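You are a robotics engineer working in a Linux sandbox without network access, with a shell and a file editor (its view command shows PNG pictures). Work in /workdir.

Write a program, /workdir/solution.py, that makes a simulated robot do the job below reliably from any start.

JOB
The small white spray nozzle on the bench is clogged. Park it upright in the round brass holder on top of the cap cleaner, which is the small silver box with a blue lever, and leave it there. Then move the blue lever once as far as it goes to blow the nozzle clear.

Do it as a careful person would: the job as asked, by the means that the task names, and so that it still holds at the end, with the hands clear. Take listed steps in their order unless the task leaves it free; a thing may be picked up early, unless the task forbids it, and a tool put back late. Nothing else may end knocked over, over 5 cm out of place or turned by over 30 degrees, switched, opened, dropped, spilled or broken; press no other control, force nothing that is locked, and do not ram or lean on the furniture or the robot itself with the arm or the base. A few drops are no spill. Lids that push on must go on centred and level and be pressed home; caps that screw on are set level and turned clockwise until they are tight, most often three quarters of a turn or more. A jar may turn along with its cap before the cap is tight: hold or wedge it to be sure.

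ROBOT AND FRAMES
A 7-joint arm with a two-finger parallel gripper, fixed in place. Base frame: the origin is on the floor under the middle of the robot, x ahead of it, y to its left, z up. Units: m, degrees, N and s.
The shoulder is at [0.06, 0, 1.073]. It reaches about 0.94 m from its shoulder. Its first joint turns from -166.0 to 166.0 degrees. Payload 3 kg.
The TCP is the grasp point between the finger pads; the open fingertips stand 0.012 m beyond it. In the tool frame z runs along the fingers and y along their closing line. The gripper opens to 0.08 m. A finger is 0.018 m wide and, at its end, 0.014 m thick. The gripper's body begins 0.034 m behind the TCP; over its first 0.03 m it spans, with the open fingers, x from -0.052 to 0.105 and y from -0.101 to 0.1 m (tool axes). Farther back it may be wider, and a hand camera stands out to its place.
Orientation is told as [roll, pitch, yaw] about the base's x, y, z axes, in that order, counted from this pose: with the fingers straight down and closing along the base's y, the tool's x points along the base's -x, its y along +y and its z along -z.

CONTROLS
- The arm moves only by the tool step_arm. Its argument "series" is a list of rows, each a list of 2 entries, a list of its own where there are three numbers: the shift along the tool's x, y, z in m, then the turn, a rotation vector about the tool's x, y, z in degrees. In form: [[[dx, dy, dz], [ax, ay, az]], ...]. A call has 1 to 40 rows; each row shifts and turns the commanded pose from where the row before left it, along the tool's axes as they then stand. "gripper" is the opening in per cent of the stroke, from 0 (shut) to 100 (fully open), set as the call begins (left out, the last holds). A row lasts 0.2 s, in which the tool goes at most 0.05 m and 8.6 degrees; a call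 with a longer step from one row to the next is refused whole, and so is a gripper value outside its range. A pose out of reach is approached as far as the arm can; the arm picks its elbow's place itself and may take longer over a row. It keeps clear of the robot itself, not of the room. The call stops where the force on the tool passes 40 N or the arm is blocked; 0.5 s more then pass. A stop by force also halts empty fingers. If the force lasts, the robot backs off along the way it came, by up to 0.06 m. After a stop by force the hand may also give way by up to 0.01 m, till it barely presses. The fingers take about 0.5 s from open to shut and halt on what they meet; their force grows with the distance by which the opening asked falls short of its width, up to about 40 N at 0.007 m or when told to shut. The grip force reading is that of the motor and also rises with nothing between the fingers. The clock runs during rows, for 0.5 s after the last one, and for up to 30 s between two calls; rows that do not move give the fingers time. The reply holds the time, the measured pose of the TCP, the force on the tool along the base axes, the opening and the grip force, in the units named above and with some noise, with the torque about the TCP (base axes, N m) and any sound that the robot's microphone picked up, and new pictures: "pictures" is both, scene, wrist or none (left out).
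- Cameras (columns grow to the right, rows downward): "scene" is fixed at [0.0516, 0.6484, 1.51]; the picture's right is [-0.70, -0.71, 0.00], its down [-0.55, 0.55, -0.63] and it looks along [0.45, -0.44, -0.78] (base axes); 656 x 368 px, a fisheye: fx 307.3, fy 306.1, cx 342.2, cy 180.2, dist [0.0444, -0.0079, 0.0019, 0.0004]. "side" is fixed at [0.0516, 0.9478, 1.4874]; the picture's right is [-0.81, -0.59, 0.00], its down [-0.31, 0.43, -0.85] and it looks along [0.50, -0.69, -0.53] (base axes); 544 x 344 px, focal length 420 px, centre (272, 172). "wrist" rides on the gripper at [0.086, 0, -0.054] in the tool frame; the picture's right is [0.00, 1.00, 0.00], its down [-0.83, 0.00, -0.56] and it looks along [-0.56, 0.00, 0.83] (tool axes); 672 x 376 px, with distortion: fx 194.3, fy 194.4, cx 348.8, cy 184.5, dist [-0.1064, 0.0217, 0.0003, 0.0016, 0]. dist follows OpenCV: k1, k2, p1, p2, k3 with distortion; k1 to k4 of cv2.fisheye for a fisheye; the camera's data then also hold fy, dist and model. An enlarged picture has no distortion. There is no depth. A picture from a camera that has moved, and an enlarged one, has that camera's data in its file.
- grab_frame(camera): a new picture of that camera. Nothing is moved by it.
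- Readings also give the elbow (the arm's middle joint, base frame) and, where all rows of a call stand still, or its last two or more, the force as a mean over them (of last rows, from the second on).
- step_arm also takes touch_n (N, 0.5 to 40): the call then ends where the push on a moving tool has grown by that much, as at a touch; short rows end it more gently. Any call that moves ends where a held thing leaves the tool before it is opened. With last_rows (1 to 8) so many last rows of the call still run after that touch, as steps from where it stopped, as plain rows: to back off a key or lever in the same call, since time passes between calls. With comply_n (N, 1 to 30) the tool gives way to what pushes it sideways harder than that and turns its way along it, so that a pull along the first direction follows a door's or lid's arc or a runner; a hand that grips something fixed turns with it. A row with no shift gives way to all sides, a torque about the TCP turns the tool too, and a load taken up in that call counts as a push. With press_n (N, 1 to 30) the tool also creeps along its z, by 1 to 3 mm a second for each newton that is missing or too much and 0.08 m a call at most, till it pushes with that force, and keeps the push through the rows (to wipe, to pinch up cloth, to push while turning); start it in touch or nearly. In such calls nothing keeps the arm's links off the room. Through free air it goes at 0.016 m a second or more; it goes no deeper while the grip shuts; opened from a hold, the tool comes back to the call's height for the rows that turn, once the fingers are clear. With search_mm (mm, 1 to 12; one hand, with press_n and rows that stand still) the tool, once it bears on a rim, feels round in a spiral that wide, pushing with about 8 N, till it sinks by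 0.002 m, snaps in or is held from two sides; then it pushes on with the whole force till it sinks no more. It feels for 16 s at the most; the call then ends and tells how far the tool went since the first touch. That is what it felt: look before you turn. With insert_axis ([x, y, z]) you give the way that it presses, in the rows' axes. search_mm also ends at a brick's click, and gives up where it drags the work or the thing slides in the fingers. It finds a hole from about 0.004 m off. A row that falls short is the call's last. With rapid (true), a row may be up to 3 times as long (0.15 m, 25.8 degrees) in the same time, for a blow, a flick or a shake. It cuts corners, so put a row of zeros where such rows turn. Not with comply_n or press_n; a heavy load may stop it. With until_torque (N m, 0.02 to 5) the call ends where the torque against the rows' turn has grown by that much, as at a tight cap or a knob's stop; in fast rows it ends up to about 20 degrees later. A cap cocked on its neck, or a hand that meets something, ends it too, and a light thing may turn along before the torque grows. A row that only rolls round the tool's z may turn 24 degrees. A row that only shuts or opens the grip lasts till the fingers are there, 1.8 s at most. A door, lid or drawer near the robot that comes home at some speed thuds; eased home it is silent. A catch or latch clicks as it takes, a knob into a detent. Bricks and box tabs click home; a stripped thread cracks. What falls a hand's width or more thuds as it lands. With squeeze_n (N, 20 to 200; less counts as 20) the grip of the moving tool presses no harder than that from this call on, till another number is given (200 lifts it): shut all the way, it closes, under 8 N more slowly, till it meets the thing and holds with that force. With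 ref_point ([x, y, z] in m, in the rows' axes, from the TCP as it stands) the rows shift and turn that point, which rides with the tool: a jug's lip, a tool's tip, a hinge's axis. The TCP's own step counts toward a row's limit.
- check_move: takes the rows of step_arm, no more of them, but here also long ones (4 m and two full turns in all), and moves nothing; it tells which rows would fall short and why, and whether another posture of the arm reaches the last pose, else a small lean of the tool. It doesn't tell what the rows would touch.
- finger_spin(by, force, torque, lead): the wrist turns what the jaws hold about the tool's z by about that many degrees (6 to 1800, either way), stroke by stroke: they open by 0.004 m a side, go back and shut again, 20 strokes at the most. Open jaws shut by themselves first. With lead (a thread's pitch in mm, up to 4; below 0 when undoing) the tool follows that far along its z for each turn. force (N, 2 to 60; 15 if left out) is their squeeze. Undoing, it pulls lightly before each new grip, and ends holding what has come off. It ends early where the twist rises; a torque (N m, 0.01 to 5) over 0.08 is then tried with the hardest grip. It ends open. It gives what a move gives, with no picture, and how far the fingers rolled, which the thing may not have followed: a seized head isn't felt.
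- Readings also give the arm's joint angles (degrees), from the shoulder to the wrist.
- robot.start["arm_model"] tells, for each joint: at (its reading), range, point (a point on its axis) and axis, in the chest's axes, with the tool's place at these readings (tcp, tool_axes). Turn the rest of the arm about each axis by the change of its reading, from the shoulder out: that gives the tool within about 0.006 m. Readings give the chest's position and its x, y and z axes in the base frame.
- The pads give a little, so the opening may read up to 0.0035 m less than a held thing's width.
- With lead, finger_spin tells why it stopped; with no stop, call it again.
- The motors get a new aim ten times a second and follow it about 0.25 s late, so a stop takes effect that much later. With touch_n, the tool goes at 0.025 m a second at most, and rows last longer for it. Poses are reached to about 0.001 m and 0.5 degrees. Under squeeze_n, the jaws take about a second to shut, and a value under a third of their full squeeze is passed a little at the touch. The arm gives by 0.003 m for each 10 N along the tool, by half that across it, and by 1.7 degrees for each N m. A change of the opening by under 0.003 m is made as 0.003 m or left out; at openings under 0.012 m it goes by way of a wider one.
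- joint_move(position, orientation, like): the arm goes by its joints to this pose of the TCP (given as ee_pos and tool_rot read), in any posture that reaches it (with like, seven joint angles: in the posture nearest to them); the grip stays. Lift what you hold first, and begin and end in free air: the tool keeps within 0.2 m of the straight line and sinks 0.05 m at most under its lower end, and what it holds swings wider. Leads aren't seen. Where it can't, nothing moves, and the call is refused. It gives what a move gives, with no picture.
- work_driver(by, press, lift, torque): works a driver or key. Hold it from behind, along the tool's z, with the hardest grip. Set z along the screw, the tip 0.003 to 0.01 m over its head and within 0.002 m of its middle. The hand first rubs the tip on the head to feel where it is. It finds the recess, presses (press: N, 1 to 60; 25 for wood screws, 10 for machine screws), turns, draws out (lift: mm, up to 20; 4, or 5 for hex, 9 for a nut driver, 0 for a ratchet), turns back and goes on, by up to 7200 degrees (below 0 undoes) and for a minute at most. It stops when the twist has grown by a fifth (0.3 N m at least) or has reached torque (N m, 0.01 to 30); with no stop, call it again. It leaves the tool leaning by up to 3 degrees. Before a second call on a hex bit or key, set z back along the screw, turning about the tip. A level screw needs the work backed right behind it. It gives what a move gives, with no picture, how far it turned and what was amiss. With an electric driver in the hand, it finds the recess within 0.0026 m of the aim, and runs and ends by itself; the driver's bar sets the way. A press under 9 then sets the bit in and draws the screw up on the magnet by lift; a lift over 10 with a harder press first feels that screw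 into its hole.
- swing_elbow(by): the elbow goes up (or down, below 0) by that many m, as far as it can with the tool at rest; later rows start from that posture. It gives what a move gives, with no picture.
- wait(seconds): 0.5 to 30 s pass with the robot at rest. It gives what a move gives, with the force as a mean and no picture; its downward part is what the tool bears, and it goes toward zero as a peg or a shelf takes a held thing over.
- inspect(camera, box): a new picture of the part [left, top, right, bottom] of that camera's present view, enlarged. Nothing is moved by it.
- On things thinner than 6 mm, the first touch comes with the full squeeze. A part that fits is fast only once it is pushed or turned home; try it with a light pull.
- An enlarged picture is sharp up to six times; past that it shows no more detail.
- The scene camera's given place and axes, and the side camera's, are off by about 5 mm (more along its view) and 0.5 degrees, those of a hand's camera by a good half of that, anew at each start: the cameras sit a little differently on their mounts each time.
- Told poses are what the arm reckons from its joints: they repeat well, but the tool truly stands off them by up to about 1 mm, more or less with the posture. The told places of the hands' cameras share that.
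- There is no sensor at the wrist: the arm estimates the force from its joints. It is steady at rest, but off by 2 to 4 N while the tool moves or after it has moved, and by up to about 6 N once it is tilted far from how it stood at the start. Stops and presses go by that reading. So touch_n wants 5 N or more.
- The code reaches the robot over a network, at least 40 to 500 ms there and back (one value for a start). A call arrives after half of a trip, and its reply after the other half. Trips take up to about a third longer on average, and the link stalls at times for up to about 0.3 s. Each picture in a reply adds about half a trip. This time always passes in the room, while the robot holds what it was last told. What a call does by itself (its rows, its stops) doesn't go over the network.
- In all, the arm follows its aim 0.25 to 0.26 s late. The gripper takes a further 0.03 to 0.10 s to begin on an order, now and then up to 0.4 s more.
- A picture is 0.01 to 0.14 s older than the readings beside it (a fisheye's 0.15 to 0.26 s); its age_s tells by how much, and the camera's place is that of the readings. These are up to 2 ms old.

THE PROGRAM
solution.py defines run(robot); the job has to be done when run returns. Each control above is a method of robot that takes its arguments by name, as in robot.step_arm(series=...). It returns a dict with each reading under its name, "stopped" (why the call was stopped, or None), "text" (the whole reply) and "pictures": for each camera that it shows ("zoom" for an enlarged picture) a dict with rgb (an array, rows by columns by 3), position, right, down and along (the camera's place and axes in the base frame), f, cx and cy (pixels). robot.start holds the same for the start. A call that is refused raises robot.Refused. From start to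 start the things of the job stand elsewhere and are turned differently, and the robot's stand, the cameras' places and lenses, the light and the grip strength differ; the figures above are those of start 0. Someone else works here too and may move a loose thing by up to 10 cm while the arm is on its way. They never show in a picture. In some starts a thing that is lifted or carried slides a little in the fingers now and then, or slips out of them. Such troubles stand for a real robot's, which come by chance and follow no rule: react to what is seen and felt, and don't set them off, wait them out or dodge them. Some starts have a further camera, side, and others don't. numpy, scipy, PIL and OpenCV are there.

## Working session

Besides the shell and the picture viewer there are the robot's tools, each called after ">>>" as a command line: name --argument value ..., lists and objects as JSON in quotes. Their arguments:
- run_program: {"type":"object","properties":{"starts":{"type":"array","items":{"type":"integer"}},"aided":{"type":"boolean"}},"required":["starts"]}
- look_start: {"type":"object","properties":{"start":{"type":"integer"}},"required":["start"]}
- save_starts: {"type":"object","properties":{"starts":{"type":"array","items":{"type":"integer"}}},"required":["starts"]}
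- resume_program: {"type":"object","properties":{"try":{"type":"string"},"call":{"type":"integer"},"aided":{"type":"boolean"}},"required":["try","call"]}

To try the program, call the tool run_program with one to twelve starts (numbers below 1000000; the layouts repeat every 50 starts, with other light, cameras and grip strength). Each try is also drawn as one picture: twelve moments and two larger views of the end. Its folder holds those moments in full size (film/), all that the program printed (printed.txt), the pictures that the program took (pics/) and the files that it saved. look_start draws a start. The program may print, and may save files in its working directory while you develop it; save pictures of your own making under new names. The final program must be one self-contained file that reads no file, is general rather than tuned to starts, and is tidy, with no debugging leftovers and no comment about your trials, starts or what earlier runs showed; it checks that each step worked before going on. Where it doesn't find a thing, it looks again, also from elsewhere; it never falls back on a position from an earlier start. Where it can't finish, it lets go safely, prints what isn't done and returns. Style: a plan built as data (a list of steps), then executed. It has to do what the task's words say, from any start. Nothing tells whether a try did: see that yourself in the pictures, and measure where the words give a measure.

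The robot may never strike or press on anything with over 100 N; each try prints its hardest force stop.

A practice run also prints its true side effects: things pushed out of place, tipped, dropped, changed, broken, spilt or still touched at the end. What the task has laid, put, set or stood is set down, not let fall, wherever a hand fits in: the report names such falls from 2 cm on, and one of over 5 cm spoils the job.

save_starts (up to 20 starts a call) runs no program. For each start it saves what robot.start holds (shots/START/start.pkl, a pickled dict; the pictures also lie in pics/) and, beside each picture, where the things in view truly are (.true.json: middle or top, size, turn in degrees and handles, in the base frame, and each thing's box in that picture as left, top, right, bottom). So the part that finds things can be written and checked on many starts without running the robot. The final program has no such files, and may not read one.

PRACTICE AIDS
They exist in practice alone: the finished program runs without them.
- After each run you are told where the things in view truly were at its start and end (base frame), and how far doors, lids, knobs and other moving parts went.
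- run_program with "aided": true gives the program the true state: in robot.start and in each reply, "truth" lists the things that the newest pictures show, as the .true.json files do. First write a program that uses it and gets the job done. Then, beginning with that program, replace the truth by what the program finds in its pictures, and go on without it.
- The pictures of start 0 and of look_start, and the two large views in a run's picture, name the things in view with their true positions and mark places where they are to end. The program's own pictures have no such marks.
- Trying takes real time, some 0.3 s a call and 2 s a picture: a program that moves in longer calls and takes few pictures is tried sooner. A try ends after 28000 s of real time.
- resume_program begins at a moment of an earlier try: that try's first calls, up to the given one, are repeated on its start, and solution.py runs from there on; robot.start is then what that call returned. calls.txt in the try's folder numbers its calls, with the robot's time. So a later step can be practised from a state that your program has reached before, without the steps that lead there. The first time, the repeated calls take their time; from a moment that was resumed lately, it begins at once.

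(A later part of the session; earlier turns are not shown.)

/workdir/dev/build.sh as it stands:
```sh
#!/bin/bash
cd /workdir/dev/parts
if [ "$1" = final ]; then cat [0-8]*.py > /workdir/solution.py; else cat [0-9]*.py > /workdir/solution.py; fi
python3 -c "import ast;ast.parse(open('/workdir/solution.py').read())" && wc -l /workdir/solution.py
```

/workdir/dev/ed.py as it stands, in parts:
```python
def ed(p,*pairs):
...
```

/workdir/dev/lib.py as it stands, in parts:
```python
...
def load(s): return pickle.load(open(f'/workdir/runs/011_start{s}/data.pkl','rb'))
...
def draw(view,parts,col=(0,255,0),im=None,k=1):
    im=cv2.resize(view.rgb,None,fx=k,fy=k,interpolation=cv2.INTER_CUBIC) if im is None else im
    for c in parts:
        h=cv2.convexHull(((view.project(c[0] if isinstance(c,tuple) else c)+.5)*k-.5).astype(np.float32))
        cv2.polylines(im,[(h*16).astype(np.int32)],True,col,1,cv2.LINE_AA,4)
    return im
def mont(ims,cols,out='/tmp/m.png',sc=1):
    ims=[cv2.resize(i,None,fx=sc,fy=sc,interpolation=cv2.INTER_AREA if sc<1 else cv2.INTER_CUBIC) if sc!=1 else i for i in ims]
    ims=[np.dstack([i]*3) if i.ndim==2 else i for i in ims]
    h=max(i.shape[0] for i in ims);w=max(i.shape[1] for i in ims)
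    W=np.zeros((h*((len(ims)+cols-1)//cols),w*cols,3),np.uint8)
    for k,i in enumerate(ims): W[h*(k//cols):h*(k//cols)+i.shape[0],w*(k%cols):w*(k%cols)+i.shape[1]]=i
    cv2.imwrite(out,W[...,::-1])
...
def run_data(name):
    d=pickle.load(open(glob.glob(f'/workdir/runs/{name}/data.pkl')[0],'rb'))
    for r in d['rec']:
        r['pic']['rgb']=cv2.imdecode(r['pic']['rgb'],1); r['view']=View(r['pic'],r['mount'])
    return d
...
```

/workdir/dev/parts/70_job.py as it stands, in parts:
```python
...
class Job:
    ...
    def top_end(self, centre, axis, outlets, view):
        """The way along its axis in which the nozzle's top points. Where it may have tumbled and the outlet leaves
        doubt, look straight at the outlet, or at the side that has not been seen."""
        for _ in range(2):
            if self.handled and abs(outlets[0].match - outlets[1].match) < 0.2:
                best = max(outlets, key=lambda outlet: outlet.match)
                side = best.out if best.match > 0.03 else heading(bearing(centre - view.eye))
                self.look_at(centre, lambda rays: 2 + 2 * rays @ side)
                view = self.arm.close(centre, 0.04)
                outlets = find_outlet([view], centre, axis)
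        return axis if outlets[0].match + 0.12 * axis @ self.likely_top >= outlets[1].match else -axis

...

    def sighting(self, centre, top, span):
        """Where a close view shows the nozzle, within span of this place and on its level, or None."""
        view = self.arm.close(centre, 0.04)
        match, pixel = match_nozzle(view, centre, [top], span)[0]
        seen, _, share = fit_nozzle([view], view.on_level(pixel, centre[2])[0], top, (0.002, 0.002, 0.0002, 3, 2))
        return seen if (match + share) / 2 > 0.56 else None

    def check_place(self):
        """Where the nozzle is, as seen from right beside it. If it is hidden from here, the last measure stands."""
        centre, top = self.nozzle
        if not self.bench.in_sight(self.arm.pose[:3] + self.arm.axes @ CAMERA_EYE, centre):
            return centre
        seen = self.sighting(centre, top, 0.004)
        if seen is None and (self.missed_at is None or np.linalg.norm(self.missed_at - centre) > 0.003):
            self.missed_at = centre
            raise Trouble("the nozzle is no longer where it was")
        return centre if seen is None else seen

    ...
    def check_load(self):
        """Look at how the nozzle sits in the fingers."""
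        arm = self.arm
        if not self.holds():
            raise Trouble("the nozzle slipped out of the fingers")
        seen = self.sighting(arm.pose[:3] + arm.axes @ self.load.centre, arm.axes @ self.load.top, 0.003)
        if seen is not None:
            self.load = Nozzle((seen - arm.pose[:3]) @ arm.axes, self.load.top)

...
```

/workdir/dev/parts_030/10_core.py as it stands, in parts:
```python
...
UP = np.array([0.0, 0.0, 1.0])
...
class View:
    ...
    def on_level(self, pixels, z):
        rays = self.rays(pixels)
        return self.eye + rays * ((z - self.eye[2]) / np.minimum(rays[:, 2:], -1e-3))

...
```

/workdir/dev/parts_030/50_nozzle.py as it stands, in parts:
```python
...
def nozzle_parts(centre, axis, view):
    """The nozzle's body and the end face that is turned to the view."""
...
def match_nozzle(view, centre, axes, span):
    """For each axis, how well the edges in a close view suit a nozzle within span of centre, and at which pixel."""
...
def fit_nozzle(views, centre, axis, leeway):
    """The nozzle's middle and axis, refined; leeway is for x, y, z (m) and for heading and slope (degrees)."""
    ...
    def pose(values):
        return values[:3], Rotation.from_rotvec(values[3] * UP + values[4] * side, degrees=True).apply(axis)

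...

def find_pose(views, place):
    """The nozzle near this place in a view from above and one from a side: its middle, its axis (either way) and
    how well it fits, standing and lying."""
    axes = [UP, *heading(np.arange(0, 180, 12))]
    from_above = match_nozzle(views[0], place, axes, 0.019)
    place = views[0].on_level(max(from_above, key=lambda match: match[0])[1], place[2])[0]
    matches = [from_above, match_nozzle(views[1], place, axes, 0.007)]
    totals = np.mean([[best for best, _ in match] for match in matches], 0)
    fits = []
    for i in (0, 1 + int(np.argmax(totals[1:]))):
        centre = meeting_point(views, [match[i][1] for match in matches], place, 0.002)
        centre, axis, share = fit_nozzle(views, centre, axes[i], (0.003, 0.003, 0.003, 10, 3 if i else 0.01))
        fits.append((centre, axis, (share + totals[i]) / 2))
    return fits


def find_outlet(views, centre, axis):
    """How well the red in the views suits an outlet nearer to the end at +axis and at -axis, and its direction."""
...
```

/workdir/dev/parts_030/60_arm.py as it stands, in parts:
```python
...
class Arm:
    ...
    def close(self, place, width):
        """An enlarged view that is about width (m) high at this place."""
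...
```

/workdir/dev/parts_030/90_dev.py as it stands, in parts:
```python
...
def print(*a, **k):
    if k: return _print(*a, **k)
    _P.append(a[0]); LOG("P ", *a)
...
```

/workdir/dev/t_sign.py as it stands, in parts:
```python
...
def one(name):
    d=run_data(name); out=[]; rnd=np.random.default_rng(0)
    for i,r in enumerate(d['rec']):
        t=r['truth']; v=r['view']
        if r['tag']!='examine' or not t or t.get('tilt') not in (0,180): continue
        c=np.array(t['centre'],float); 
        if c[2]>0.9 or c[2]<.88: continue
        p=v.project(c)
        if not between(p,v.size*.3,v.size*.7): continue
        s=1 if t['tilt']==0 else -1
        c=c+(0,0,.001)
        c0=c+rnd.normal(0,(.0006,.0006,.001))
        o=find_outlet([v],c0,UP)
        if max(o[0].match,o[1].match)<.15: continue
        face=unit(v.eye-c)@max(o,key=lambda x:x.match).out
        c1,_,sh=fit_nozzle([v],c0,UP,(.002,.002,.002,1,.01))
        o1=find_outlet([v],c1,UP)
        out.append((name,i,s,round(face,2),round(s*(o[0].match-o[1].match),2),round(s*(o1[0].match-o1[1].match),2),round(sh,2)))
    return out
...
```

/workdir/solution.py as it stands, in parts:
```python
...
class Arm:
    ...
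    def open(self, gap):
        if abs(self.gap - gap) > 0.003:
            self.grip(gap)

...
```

```bash
cd /workdir/dev; cat >> t_sign.py <<'E'
bad=[r for r in R if r[3]>.3 and r[5]<.12]; print(bad)
ims=[]
for r in bad[:4]:
    x=run_data(r[0])['rec'][r[1]]; v=x['view']; c=np.array(x['truth']['centre'])+(0,0,.001)
    c1=fit_nozzle([v],c,UP,(.002,.002,.002,1,.01))[0]
    ims.append(draw(v,nozzle_parts(c1,UP,v)))
mont(ims,2,sc=.6)
E
timeout 570 python3 t_sign.py | tail -1
```

```text
[('022_start118', 21, 1, np.float64(0.75), np.float64(-0.22), np.float64(-0.25), 0.35), ('026_start153', 40, 1, np.float64(0.35), np.float64(0.18), np.float64(0.11), 0.89), ('028_start228', 36, 1, np.float64(0.44), np.float64(0.09), np.float64(0.11), 0.83)]
```

View /tmp/m.png

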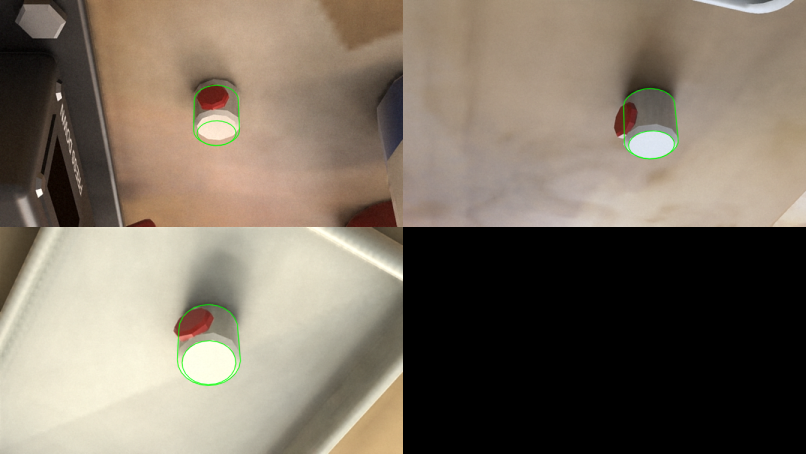

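```bash
cd /workdir/dev; python3 - <<'E'
from ed import ed
ed('50_nozzle.py',"def find_pose(views, place):",'''def sighting(view, centre, axis, span):
    """Where a close view shows the nozzle, within span of this place and on its level, or None."""
    match, pixel = match_nozzle(view, centre, [axis], span)[0]
    seen, _, share = fit_nozzle([view], view.on_level(pixel, centre[2])[0], axis, (0.002, 0.002, 0.0002, 3, 2))
    return seen if (match + share) / 2 > 0.56 else None


def find_pose(views, place):''')
ed('70_job.py',("    def sighting(self","    def check_place"),"",
"        seen = self.sighting(centre, top, 0.004)\n","        seen = sighting(self.arm.close(centre, 0.04), centre, top, 0.004)\n",
"""        seen = self.sighting(arm.pose[:3] + arm.axes @ self.load.centre, arm.axes @ self.load.top, 0.003)
""","""        centre = arm.pose[:3] + arm.axes @ self.load.centre
        seen = sighting(arm.close(centre, 0.04), centre, arm.axes @ self.load.top, 0.003)
""",
"""                outlets = find_outlet([view], centre, axis)
""","""                seen = sighting(view, centre, axis, 0.004)
                outlets = find_outlet([view], centre if seen is None else seen, axis)
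""")
E
sed -i 's/c1,_,sh=fit_nozzle(\[v\],c0,UP,(.002,.002,.002,1,.01))/c1=sighting(v,c0,UP,.004); sh=float(c1 is not None); c1=c0 if c1 is None else c1/; /^ims=/,$d' t_sign.py; echo "print(A[:,4].mean())" >> t_sign.py; timeout 570 python3 t_sign.py
```

```text
-1 0.3 1 97 plain [-0.16 -0.07  0.03] refit [-0.03  0.01  0.06]
-1 0.3 -1 12 plain [-0.04  -0.025  0.06 ] refit [-0.05  -0.029  0.045]
0.3 0.55 1 14 plain [-0.32  -0.131  0.11 ] refit [0.09  0.11  0.225]
0.3 0.55 -1 1 plain [0.09 0.09 0.09] refit [0.28 0.28 0.28]
0.55 0.75 1 28 plain [0.11  0.157 0.295] refit [0.11  0.214 0.32 ]
0.55 0.75 -1 6 plain [0.24  0.255 0.325] refit [0.29  0.295 0.32 ]
0.75 1 1 10 plain [-0.22   0.005  0.25 ] refit [0.24  0.258 0.33 ]
0.75 1 -1 2 plain [0.36  0.363 0.375] refit [0.31  0.312 0.32 ]
[('022_start128', 32, 1, np.float64(0.57), np.float64(0.28), np.float64(0.11), 1.0), ('022_start135', 29, 1, np.float64(0.35), np.float64(0.15), np.float64(0.09), 1.0), ('026_start153', 40, 1, np.float64(0.35), np.float64(0.18), np.float64(0.11), 1.0), ('028_start228', 36, 1, np.float64(0.44), np.float64(0.09), np.float64(0.11), 1.0)]
1.0
```

```bash
cd /workdir; dev/build.sh final; awk 'length>120{print FILENAME": "FNR}' solution.py; python3 -m pyflakes solution.py 2>&1 | head; python3 - <<'E'
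import ast,re,collections
s=open('solution.py').read(); t=ast.parse(s)
names=set()
for n in ast.walk(t):
    if isinstance(n,(ast.FunctionDef,ast.ClassDef)): names.add(n.name)
    if isinstance(n,ast.Name) and isinstance(n.ctx,ast.Store) and n.id.isupper(): names.add(n.id)
    if isinstance(n,ast.Attribute) and isinstance(n.ctx,ast.Store): names.add(n.attr)
    if isinstance(n,ast.alias): names.add(n.asname or n.name)
print([n for n in names if len(re.findall(r'\b'+n+r'\b',s))<2])
for f in ast.walk(t):
    if isinstance(f,ast.FunctionDef):
        st={n.id for n in ast.walk(f) if isinstance(n,ast.Name) and isinstance(n.ctx,ast.Store)}|{a.arg for a in f.args.args}
        ld={n.id for n in ast.walk(f) if isinstance(n,ast.Name) and isinstance(n.ctx,ast.Load)}
        if st-ld-{'_','self'}: print(f.name,st-ld-{'_','self'})
E
cat dev/parts/[123]0*.py
```

```text
1603 /workdir/solution.py
python3.13: No module named pyflakes
[]
from scipy import ndimage, optimize
from scipy.spatial.transform import Rotation

UP = np.array([0.0, 0.0, 1.0])
STROKE, PICK_GAP = 0.08, 0.026


class Trouble(Exception):
    """A step did not work; the plan may try again."""


class OutOfReach(Trouble):
    """The hand cannot get there; nothing has moved."""


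# ---------------------------------------------------------------- geometry

def unit(v):
    return v / np.linalg.norm(v, axis=-1, keepdims=True)


def heading(degrees):
    a = np.radians(degrees)
    return np.stack([np.cos(a), np.sin(a), 0 * a], -1)


def level_axes(yaw):
    return np.array([heading(yaw), heading(yaw + 90), UP])


def bearing(v):
    return np.degrees(np.arctan2(v[..., 1], v[..., 0]))


def wrap(degrees):
    return (degrees + 180) % 360 - 180


def ring(centre, axis, radius, count=24):
    a = unit(np.cross(axis, [0.37, 0.61, 0.7]))
    t = np.linspace(0, 2 * np.pi, count, endpoint=False)[:, None]
    return centre + radius * (np.cos(t) * a + np.sin(t) * np.cross(axis, a))


def lattice(*axes):
    return np.stack(np.meshgrid(*axes, indexing="ij"), -1).reshape(-1, len(axes)).astype(float)


def between(values, low, high):
    return np.all((values > low) & (values < high), -1)


def search_grid(score, centre, spans, counts, rounds):
    """The best values on a grid around centre; the grid shrinks around the best in each round."""
    centre, spans = np.array(centre, float), np.array(spans, float)
    for _ in range(rounds):
        trials = centre + spans * lattice(*[np.linspace(-1, 1, n) for n in counts])
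        scores = score(trials)
        centre, spans = trials[np.argmax(scores)], spans * 2.5 / (np.array(counts) - 1)
    return centre, float(scores.max())


# ---------------------------------------------------------------- pictures

CAMERA_EYE = np.array([0.086, 0.0, -0.054])
CAMERA_AXES = np.array([[0.0, 1.0, 0.0], [-0.827, 0.0, -0.562], [-0.562, 0.0, 0.827]])


class View:
    """A picture of the hand camera. The mount corrects the camera's told place: a shift (m) and a
    turn about the TCP (degrees), both in the camera's axes."""

    def __init__(self, picture, mount=np.zeros(6)):
        self.picture = picture
        self.rgb = np.asarray(picture["rgb"], np.uint8)
        told = np.array([picture["right"], picture["down"], picture["along"]], float)
        self.tool = told.T @ CAMERA_AXES
        self.tcp = np.array(picture["position"], float) - self.tool @ CAMERA_EYE
        self.axes = Rotation.from_rotvec(mount[3:], degrees=True).as_matrix().T @ told
        self.eye = self.tcp + (CAMERA_AXES @ CAMERA_EYE + mount[:3]) @ self.axes
        self.focal = np.array([picture["f"], picture.get("fy", picture["f"])], float)
        self.centre = np.array([picture["cx"], picture["cy"]], float) - 0.5
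        self.dist = picture.get("dist")
        self.size = np.array(self.rgb.shape[1::-1])

    def slopes(self, points):
        local = (points - self.eye) @ self.axes.T
        return local[..., :2] / np.maximum(local[..., 2:], 1e-6)

    def project(self, points):
        xy = np.clip(self.slopes(points), -50, 50)
        if self.dist is not None:
            k1, k2, p1, p2 = self.dist[:4]
            x, y = xy[..., 0], xy[..., 1]
            r = x * x + y * y
            gain = 1 + k1 * r + k2 * r * r
            xy = np.stack([x * gain + 2 * p1 * x * y + p2 * (r + 2 * x * x),
                           y * gain + 2 * p2 * x * y + p1 * (r + 2 * y * y)], -1)
        return xy * self.focal + self.centre

    def rays(self, pixels):
        xy = (np.asarray(pixels, float).reshape(-1, 1, 2) - self.centre) / self.focal
        if self.dist is not None:
            xy = cv2.undistortPoints(xy, np.eye(3), np.array(self.dist, float))
        return np.c_[xy[:, 0], np.ones(len(xy))] @ self.axes

    def on_level(self, pixels, z):
        rays = self.rays(pixels)
        return self.eye + rays * ((z - self.eye[2]) / np.minimum(rays[:, 2:], -1e-3))

    def scale(self, point):
        """Pixels per metre at that point."""
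        return self.focal[0] / max((point - self.eye) @ self.axes[2], 1e-3)

    def holds(self, pixels, border=0):
        return np.all((pixels >= border) & (pixels <= self.size - 1 - border), -1)

    def logs(self, blur):
        return np.log(cv2.GaussianBlur(self.rgb.astype(np.float32), (0, 0), blur) + 12)

    def without_hand(self, image):
        """The image with its border and the robot's own open hand masked out."""
        grid = lattice(range(self.size[1]), range(self.size[0]))[:, ::-1]
        side, low = np.abs((grid[:, 0] - self.centre[0]) / self.focal[0]), (grid[:, 1] - self.centre[1]) / self.focal[1]
        hidden = ~self.holds(grid, 2) | (low > 0.66) | ((low > 0.24) & (side > 0.3) & (side < 0.42 + 0.8 * low))
        return np.where(hidden.reshape(*image.shape[:2], 1), np.nan, image).astype(np.float32)


def sample(image, pixels):
    flat = np.clip(pixels, -1e4, 1e4).astype(np.float32).reshape(-1, 2)
    rows = np.resize(flat, (len(flat) // 1024 + 1, 1024, 2))
    out = cv2.remap(image, rows, None, cv2.INTER_LINEAR, borderMode=cv2.BORDER_REPLICATE)
    return out.reshape(-1, *image.shape[2:])[:len(flat)].reshape(pixels.shape[:-1] + image.shape[2:])


def outline(pixels, count):
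    """Evenly spread points on the convex outline of these pixels, their outward normals, and how each is mixed
    from the pixels."""
    starts = cv2.convexHull(pixels.astype(np.float32), returnPoints=False)[:, 0]
    stops = np.roll(starts, -1)
    sides = pixels[stops] - pixels[starts]
    lengths = np.linalg.norm(sides, axis=1) + 1e-9
    ends = np.cumsum(lengths)
    at = (np.arange(count) + 0.5) / count * ends[-1]
    i = np.searchsorted(ends, at)
    left, picks = ((ends[i] - at) / lengths[i])[:, None], np.eye(len(pixels))
    mix = left * picks[starts[i]] + (1 - left) * picks[stops[i]]
    return mix @ pixels, sides[i, ::-1] * (1, -1) / lengths[i, None], mix


def edge_strength(logs, points, normals, offsets, colour):
    """The step in colour across an outline, at offsets (pixels) along its normals."""
    at = points[:, None] + normals[:, None] * np.asarray(offsets, float)[None, :, None]
    step = sample(logs, at - 1.5 * normals[:, None]) - sample(logs, at + 1.5 * normals[:, None])
    return np.linalg.norm(step, axis=-1) / 3 ** 0.5 if colour is None else np.maximum(step @ colour, 0)


def fit_outlines(views, model, guess, leeway, reaches, faint=0.08):
    """Fit a model to the edges in the views.

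    model(values, view) lists convex parts as (corners, colour, number of probes); colour weighs the
    channels that are stronger inside the part, None takes any edge. Each reach (m) is one round of
    searching. Returns the values and, for each view and part, the share of the outline that was found.
    """
    guess, leeway = np.array(guess, float), np.array(leeway, float)
    logs = [view.logs(1.0) for view in views]
    values = guess

    def probe(reach):
        found = []
        for view, image in zip(views, logs):
            found.append([])
            for corners, colour, count in model(values, view):
                scale = view.scale(corners.mean(0))
                points, normals, mix = outline(view.project(corners), count)
                span = max(reach * scale, 1.5)
                offsets = np.linspace(-span, span, 2 * int(2 * span) + 1)
                strength = edge_strength(image, points, normals, offsets, colour)
                peaks = (strength[:, 1:-1] >= strength[:, :-2]) & (strength[:, 1:-1] >= strength[:, 2:])
                strength, offsets = strength[:, 1:-1] * peaks, offsets[1:-1]
                best = np.argmax(strength / (strength + faint) * (1 - 0.5 * (offsets / span) ** 2), 1)
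                seen = view.holds(points, 3)
                weight = np.clip(strength[np.arange(count), best] / faint - 0.5, 0, 1) * seen
                found[-1].append((mix, normals, np.sum(points * normals, 1) + offsets[best], weight, scale, seen))
        return found

    for reach in reaches:
        found = probe(reach)

        def misfit(step):
            trial = guess + step * leeway
            out = [step]
            for view, parts in zip(views, found):
                for (corners, _, _), (mix, normals, edge, weight, scale, _) in zip(model(trial, view), parts):
                    gap = (np.sum(mix @ view.project(corners) * normals, 1) - edge) / scale / (0.3 * reach)
                    out.append(2 * weight * np.sign(gap) * np.sqrt(np.log1p(gap ** 2)))
            return np.concatenate(out)

        step = optimize.least_squares(misfit, (values - guess) / leeway, max_nfev=12).x
        values = guess + step * leeway
    shares = [[weight.sum() / max(seen.sum(), len(seen) / 3) for *_, weight, _, seen in parts]
              for parts in probe(reaches[-1] * 0.6)]
    return values, shares


# ---------------------------------------------------------------- the hand camera's true place

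PAD_TIP, PAD_BACK, PAD_THICK = 0.0094, -0.0054, 0.0084


def camera_shift(pictures, gap):
    """Where the camera really sits, from the black pads on the open white fingers, and the match."""
    seam, t = gap / 2 + PAD_THICK, np.linspace(0.1, 0.9, 8)[:, None]
    lines = [((0.009, seam, PAD_BACK), (0.009, seam, PAD_TIP), (0, 1, 0)),
             ((0.009, seam - 0.0012, PAD_BACK), (-0.005, seam - 0.0012, PAD_BACK), (0, 0.7, -0.7)),
             ((0.009, seam - 0.007, PAD_TIP), (0.009, seam, PAD_TIP), (0, 0, 1))]
    points = np.vstack([(a + t * np.subtract(b, a)) * (1, side, 1) for side in (-1, 1) for a, b, _ in lines])
    light = np.vstack([np.tile(n, (len(t), 1)) * (1, side, 1) for side in (-1, 1) for _, _, n in lines])
    views = [View(picture) for picture in pictures]
    for view in views:
        view.eye, view.axes = CAMERA_EYE, CAMERA_AXES

    def matcher(width):
        images = [view.logs(0.6 * width * view.scale(points[0])).mean(-1) for view in views]

        def score(shifts):
            at = points - (shifts @ CAMERA_AXES)[:, None]
            return np.mean([np.tanh(1.5 * (sample(image, view.project(at + width * light))
                                           - sample(image, view.project(at - width * light)))).mean(1)
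                            for view, image in zip(views, images)], 0)
        return score

    shift, _ = search_grid(matcher(0.001), np.zeros(3), (0.009, 0.009, 0.013), (19, 19, 15), 1)
    return search_grid(matcher(0.0003), shift, (0.0015, 0.0015, 0.003), (11, 11, 11), 2)


# ---------------------------------------------------------------- the cap cleaner
# Its own frame: the origin lies on the bench under the holder, x runs along the lever's axle
# toward the lever, y toward the clear guard at the back, z up.

PLATE = ((-0.0735, -0.0635, 0.0), (0.0735, 0.104, 0.006))
PLATE_BOLTS = lattice((-0.064, 0.064), (-0.055, 0.093), (0.011,))
HOUSING = ((-0.037, -0.037, 0.0), (0.037, 0.074, 0.060))
GUARD = ((-0.045, 0.053, 0.060), (0.045, 0.062, 0.152))
CUP_RADIUS, CUP_RIM = 0.0143, 0.071
PIVOT = np.array([0.056, 0.040, 0.040])
GRIP_SPAN = (0.05, 0.15)
LEVER_REST, LEVER_TRAVEL = 30.0, 35.0

YELLOW = np.array([0.5, 0.5, -1.0])
BLUE = np.array([-1.0, 0.0, 1.0])
RED = np.array([1.0, -0.5, -0.5])
RUDDY = np.array([1.0, -1.0, 0.0])
BRIGHT = np.ones(3) / 3


def lever_line(angle):
    """The lever's direction at this angle from upright, in the cleaner's frame."""
    return np.array([0.0, -np.sin(np.radians(angle)), np.cos(np.radians(angle))])


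def lever_grip(angle):
    line = lever_line(angle)
    return np.vstack([ring(PIVOT + r * line, line, radius) for r, radius in
                      ((GRIP_SPAN[0], 0.0125), (GRIP_SPAN[1] - 0.002, 0.014), (GRIP_SPAN[1], 0.012))])


def box_corners(low, high):
    return lattice(*zip(low, high))


def placed(points, poses):
    """Points of the cleaner's frame in the base frame, for poses (x, y, z, yaw)."""
    poses = np.asarray(poses, float)[..., None, :]
    along = heading(poses[..., 3])
    return poses[..., :3] + points[:, :1] * along + points[:, 1:2] * np.cross(UP, along) + points[:, 2:] * UP


def blobs(image, sizes, count):
    """The pixels at which the image has its strongest spots of these sizes."""
    spots = np.max([ndimage.gaussian_filter(image, s) - ndimage.gaussian_filter(image, 2.2 * s) for s in sizes], 0)
    rows, columns = np.nonzero(spots == ndimage.maximum_filter(spots, 9))
    return np.c_[columns, rows][np.argsort(-spots[rows, columns])[:count]]


def spot_cleaner(views):
    """A rough pose of the cleaner in wide views, and how well they show it (0 to 1 for each view)."""
    rim = [(x, y, np.sign(x), 0) for x in (-0.073, 0.073) for y in (-0.04, -0.01, 0.02, 0.05, 0.08)]
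    rim = np.array(rim + [(x, y, 0, np.sign(y)) for x in (-0.045, -0.015, 0.015, 0.045) for y in (-0.062, 0.105)])
    groups = [ring(CUP_RIM * UP, UP, 0.006, 4),
              np.array([(x, y, 0.06) for x in (-0.024, 0.024) for y in (-0.024, 0, 0.03)] + [(0, 0.03, 0.06)]),
              np.c_[rim[:, :2] - 0.01 * rim[:, 2:], np.full(len(rim), 0.006)],
              np.c_[rim[:, :2] + 0.01 * rim[:, 2:], np.zeros(len(rim))],
              PIVOT + np.linspace(0.065, 0.13, 5)[:, None] * lever_line(LEVER_REST)]
    cuts = np.cumsum([len(group) for group in groups])[:-1]
    images = [view.logs(0.8) for view in views]

    def score(poses):
        points = placed(np.vstack(groups), poses)
        total = np.zeros(len(poses))
        for view, image in zip(views, images):
            pixels = view.project(points)
            cup, top, plate, bench, lever = np.split(sample(image, pixels), cuts, 1)
            grey = np.median(top @ YELLOW, 1)
            total += (np.clip(((cup @ YELLOW).mean(1) - grey) / 0.7, 0.35, 1)
                      * np.clip(1.3 - np.abs(top @ YELLOW) / 0.4, 0, 1).mean(1)
                      * np.clip(np.tanh(2 * (bench - plate) @ BRIGHT).mean(1), 0, 1)
                      * np.clip((lever @ BLUE - 0.2) / 0.5, 0, 1).mean(1)
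                      * view.holds(pixels[:, 0]))
        return total

    found = []
    for view, image in zip(views, images):
        for colour, anchor in ((YELLOW, groups[0].mean(0)), (BLUE, groups[-1].mean(0))):
            pixels = blobs(image @ colour, (1.5, 2.5, 4), 25)
            places = np.vstack([view.on_level(pixels, view.eye[2] - drop) for drop in np.geomspace(0.15, 0.75, 15)])
            poses = np.vstack([np.c_[places - placed(anchor[None], [0, 0, 0, yaw]), np.full(len(places), yaw)]
                               for yaw in range(0, 360, 12)])
            found += [search_grid(score, pose, (0.015, 0.015, 0.02, 10), (5, 5, 5, 5), 4)
                      for pose in poses[np.argsort(-score(poses))[:3]]]
    return max(found, key=lambda item: item[1])


def fit_cleaner(views, pose, turning):
    """The cleaner's pose from its plate and lever, what the camera is turned by (about turning degrees
    at most), and the share of the outlines that was found."""
    parts = [(box_corners(*PLATE), -BRIGHT, 72), (lever_grip(LEVER_REST), BLUE, 40)]

    def model(values, view):
        back = view.axes.T @ Rotation.from_rotvec(values[4:], degrees=True).as_matrix() @ view.axes
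        return [(view.tcp + (placed(corners, values[:4]) - view.tcp) @ back, colour, count)
                for corners, colour, count in parts]

    values, shares = fit_outlines(views, model, [*pose, 0, 0, 0], [0.03, 0.03, 0.03, 10] + [turning] * 3,
                                  (0.012, 0.008, 0.005, 0.003, 0.002, 0.0015), faint=0.15)
    return values[:4], values[4:], np.mean(shares)


def fit_cup(view, rim):
    """The middle of the holder's rim in a view from straight above, and the share of it that was found."""
    values, shares = fit_outlines([view], lambda xy, _: [(ring(np.r_[xy, rim[2]], UP, CUP_RADIUS), YELLOW, 48)],
                                  rim[:2], (0.01, 0.01), (0.005, 0.002, 0.001), faint=0.15)
    return np.r_[values, rim[2]], shares[0][0]
```

```bash
cd /workdir; dev/build.sh final; cp solution.py dev/final_031.py; cp -r dev/parts dev/parts_031; grep -nE "open\(|pickle|truth|LOG" solution.py | grep -v "arm.open\|def open" | head; md5sum solution.py
```

```text
1603 /workdir/solution.py
852045d71bf4eb935267b7fa18d00162  solution.py
```

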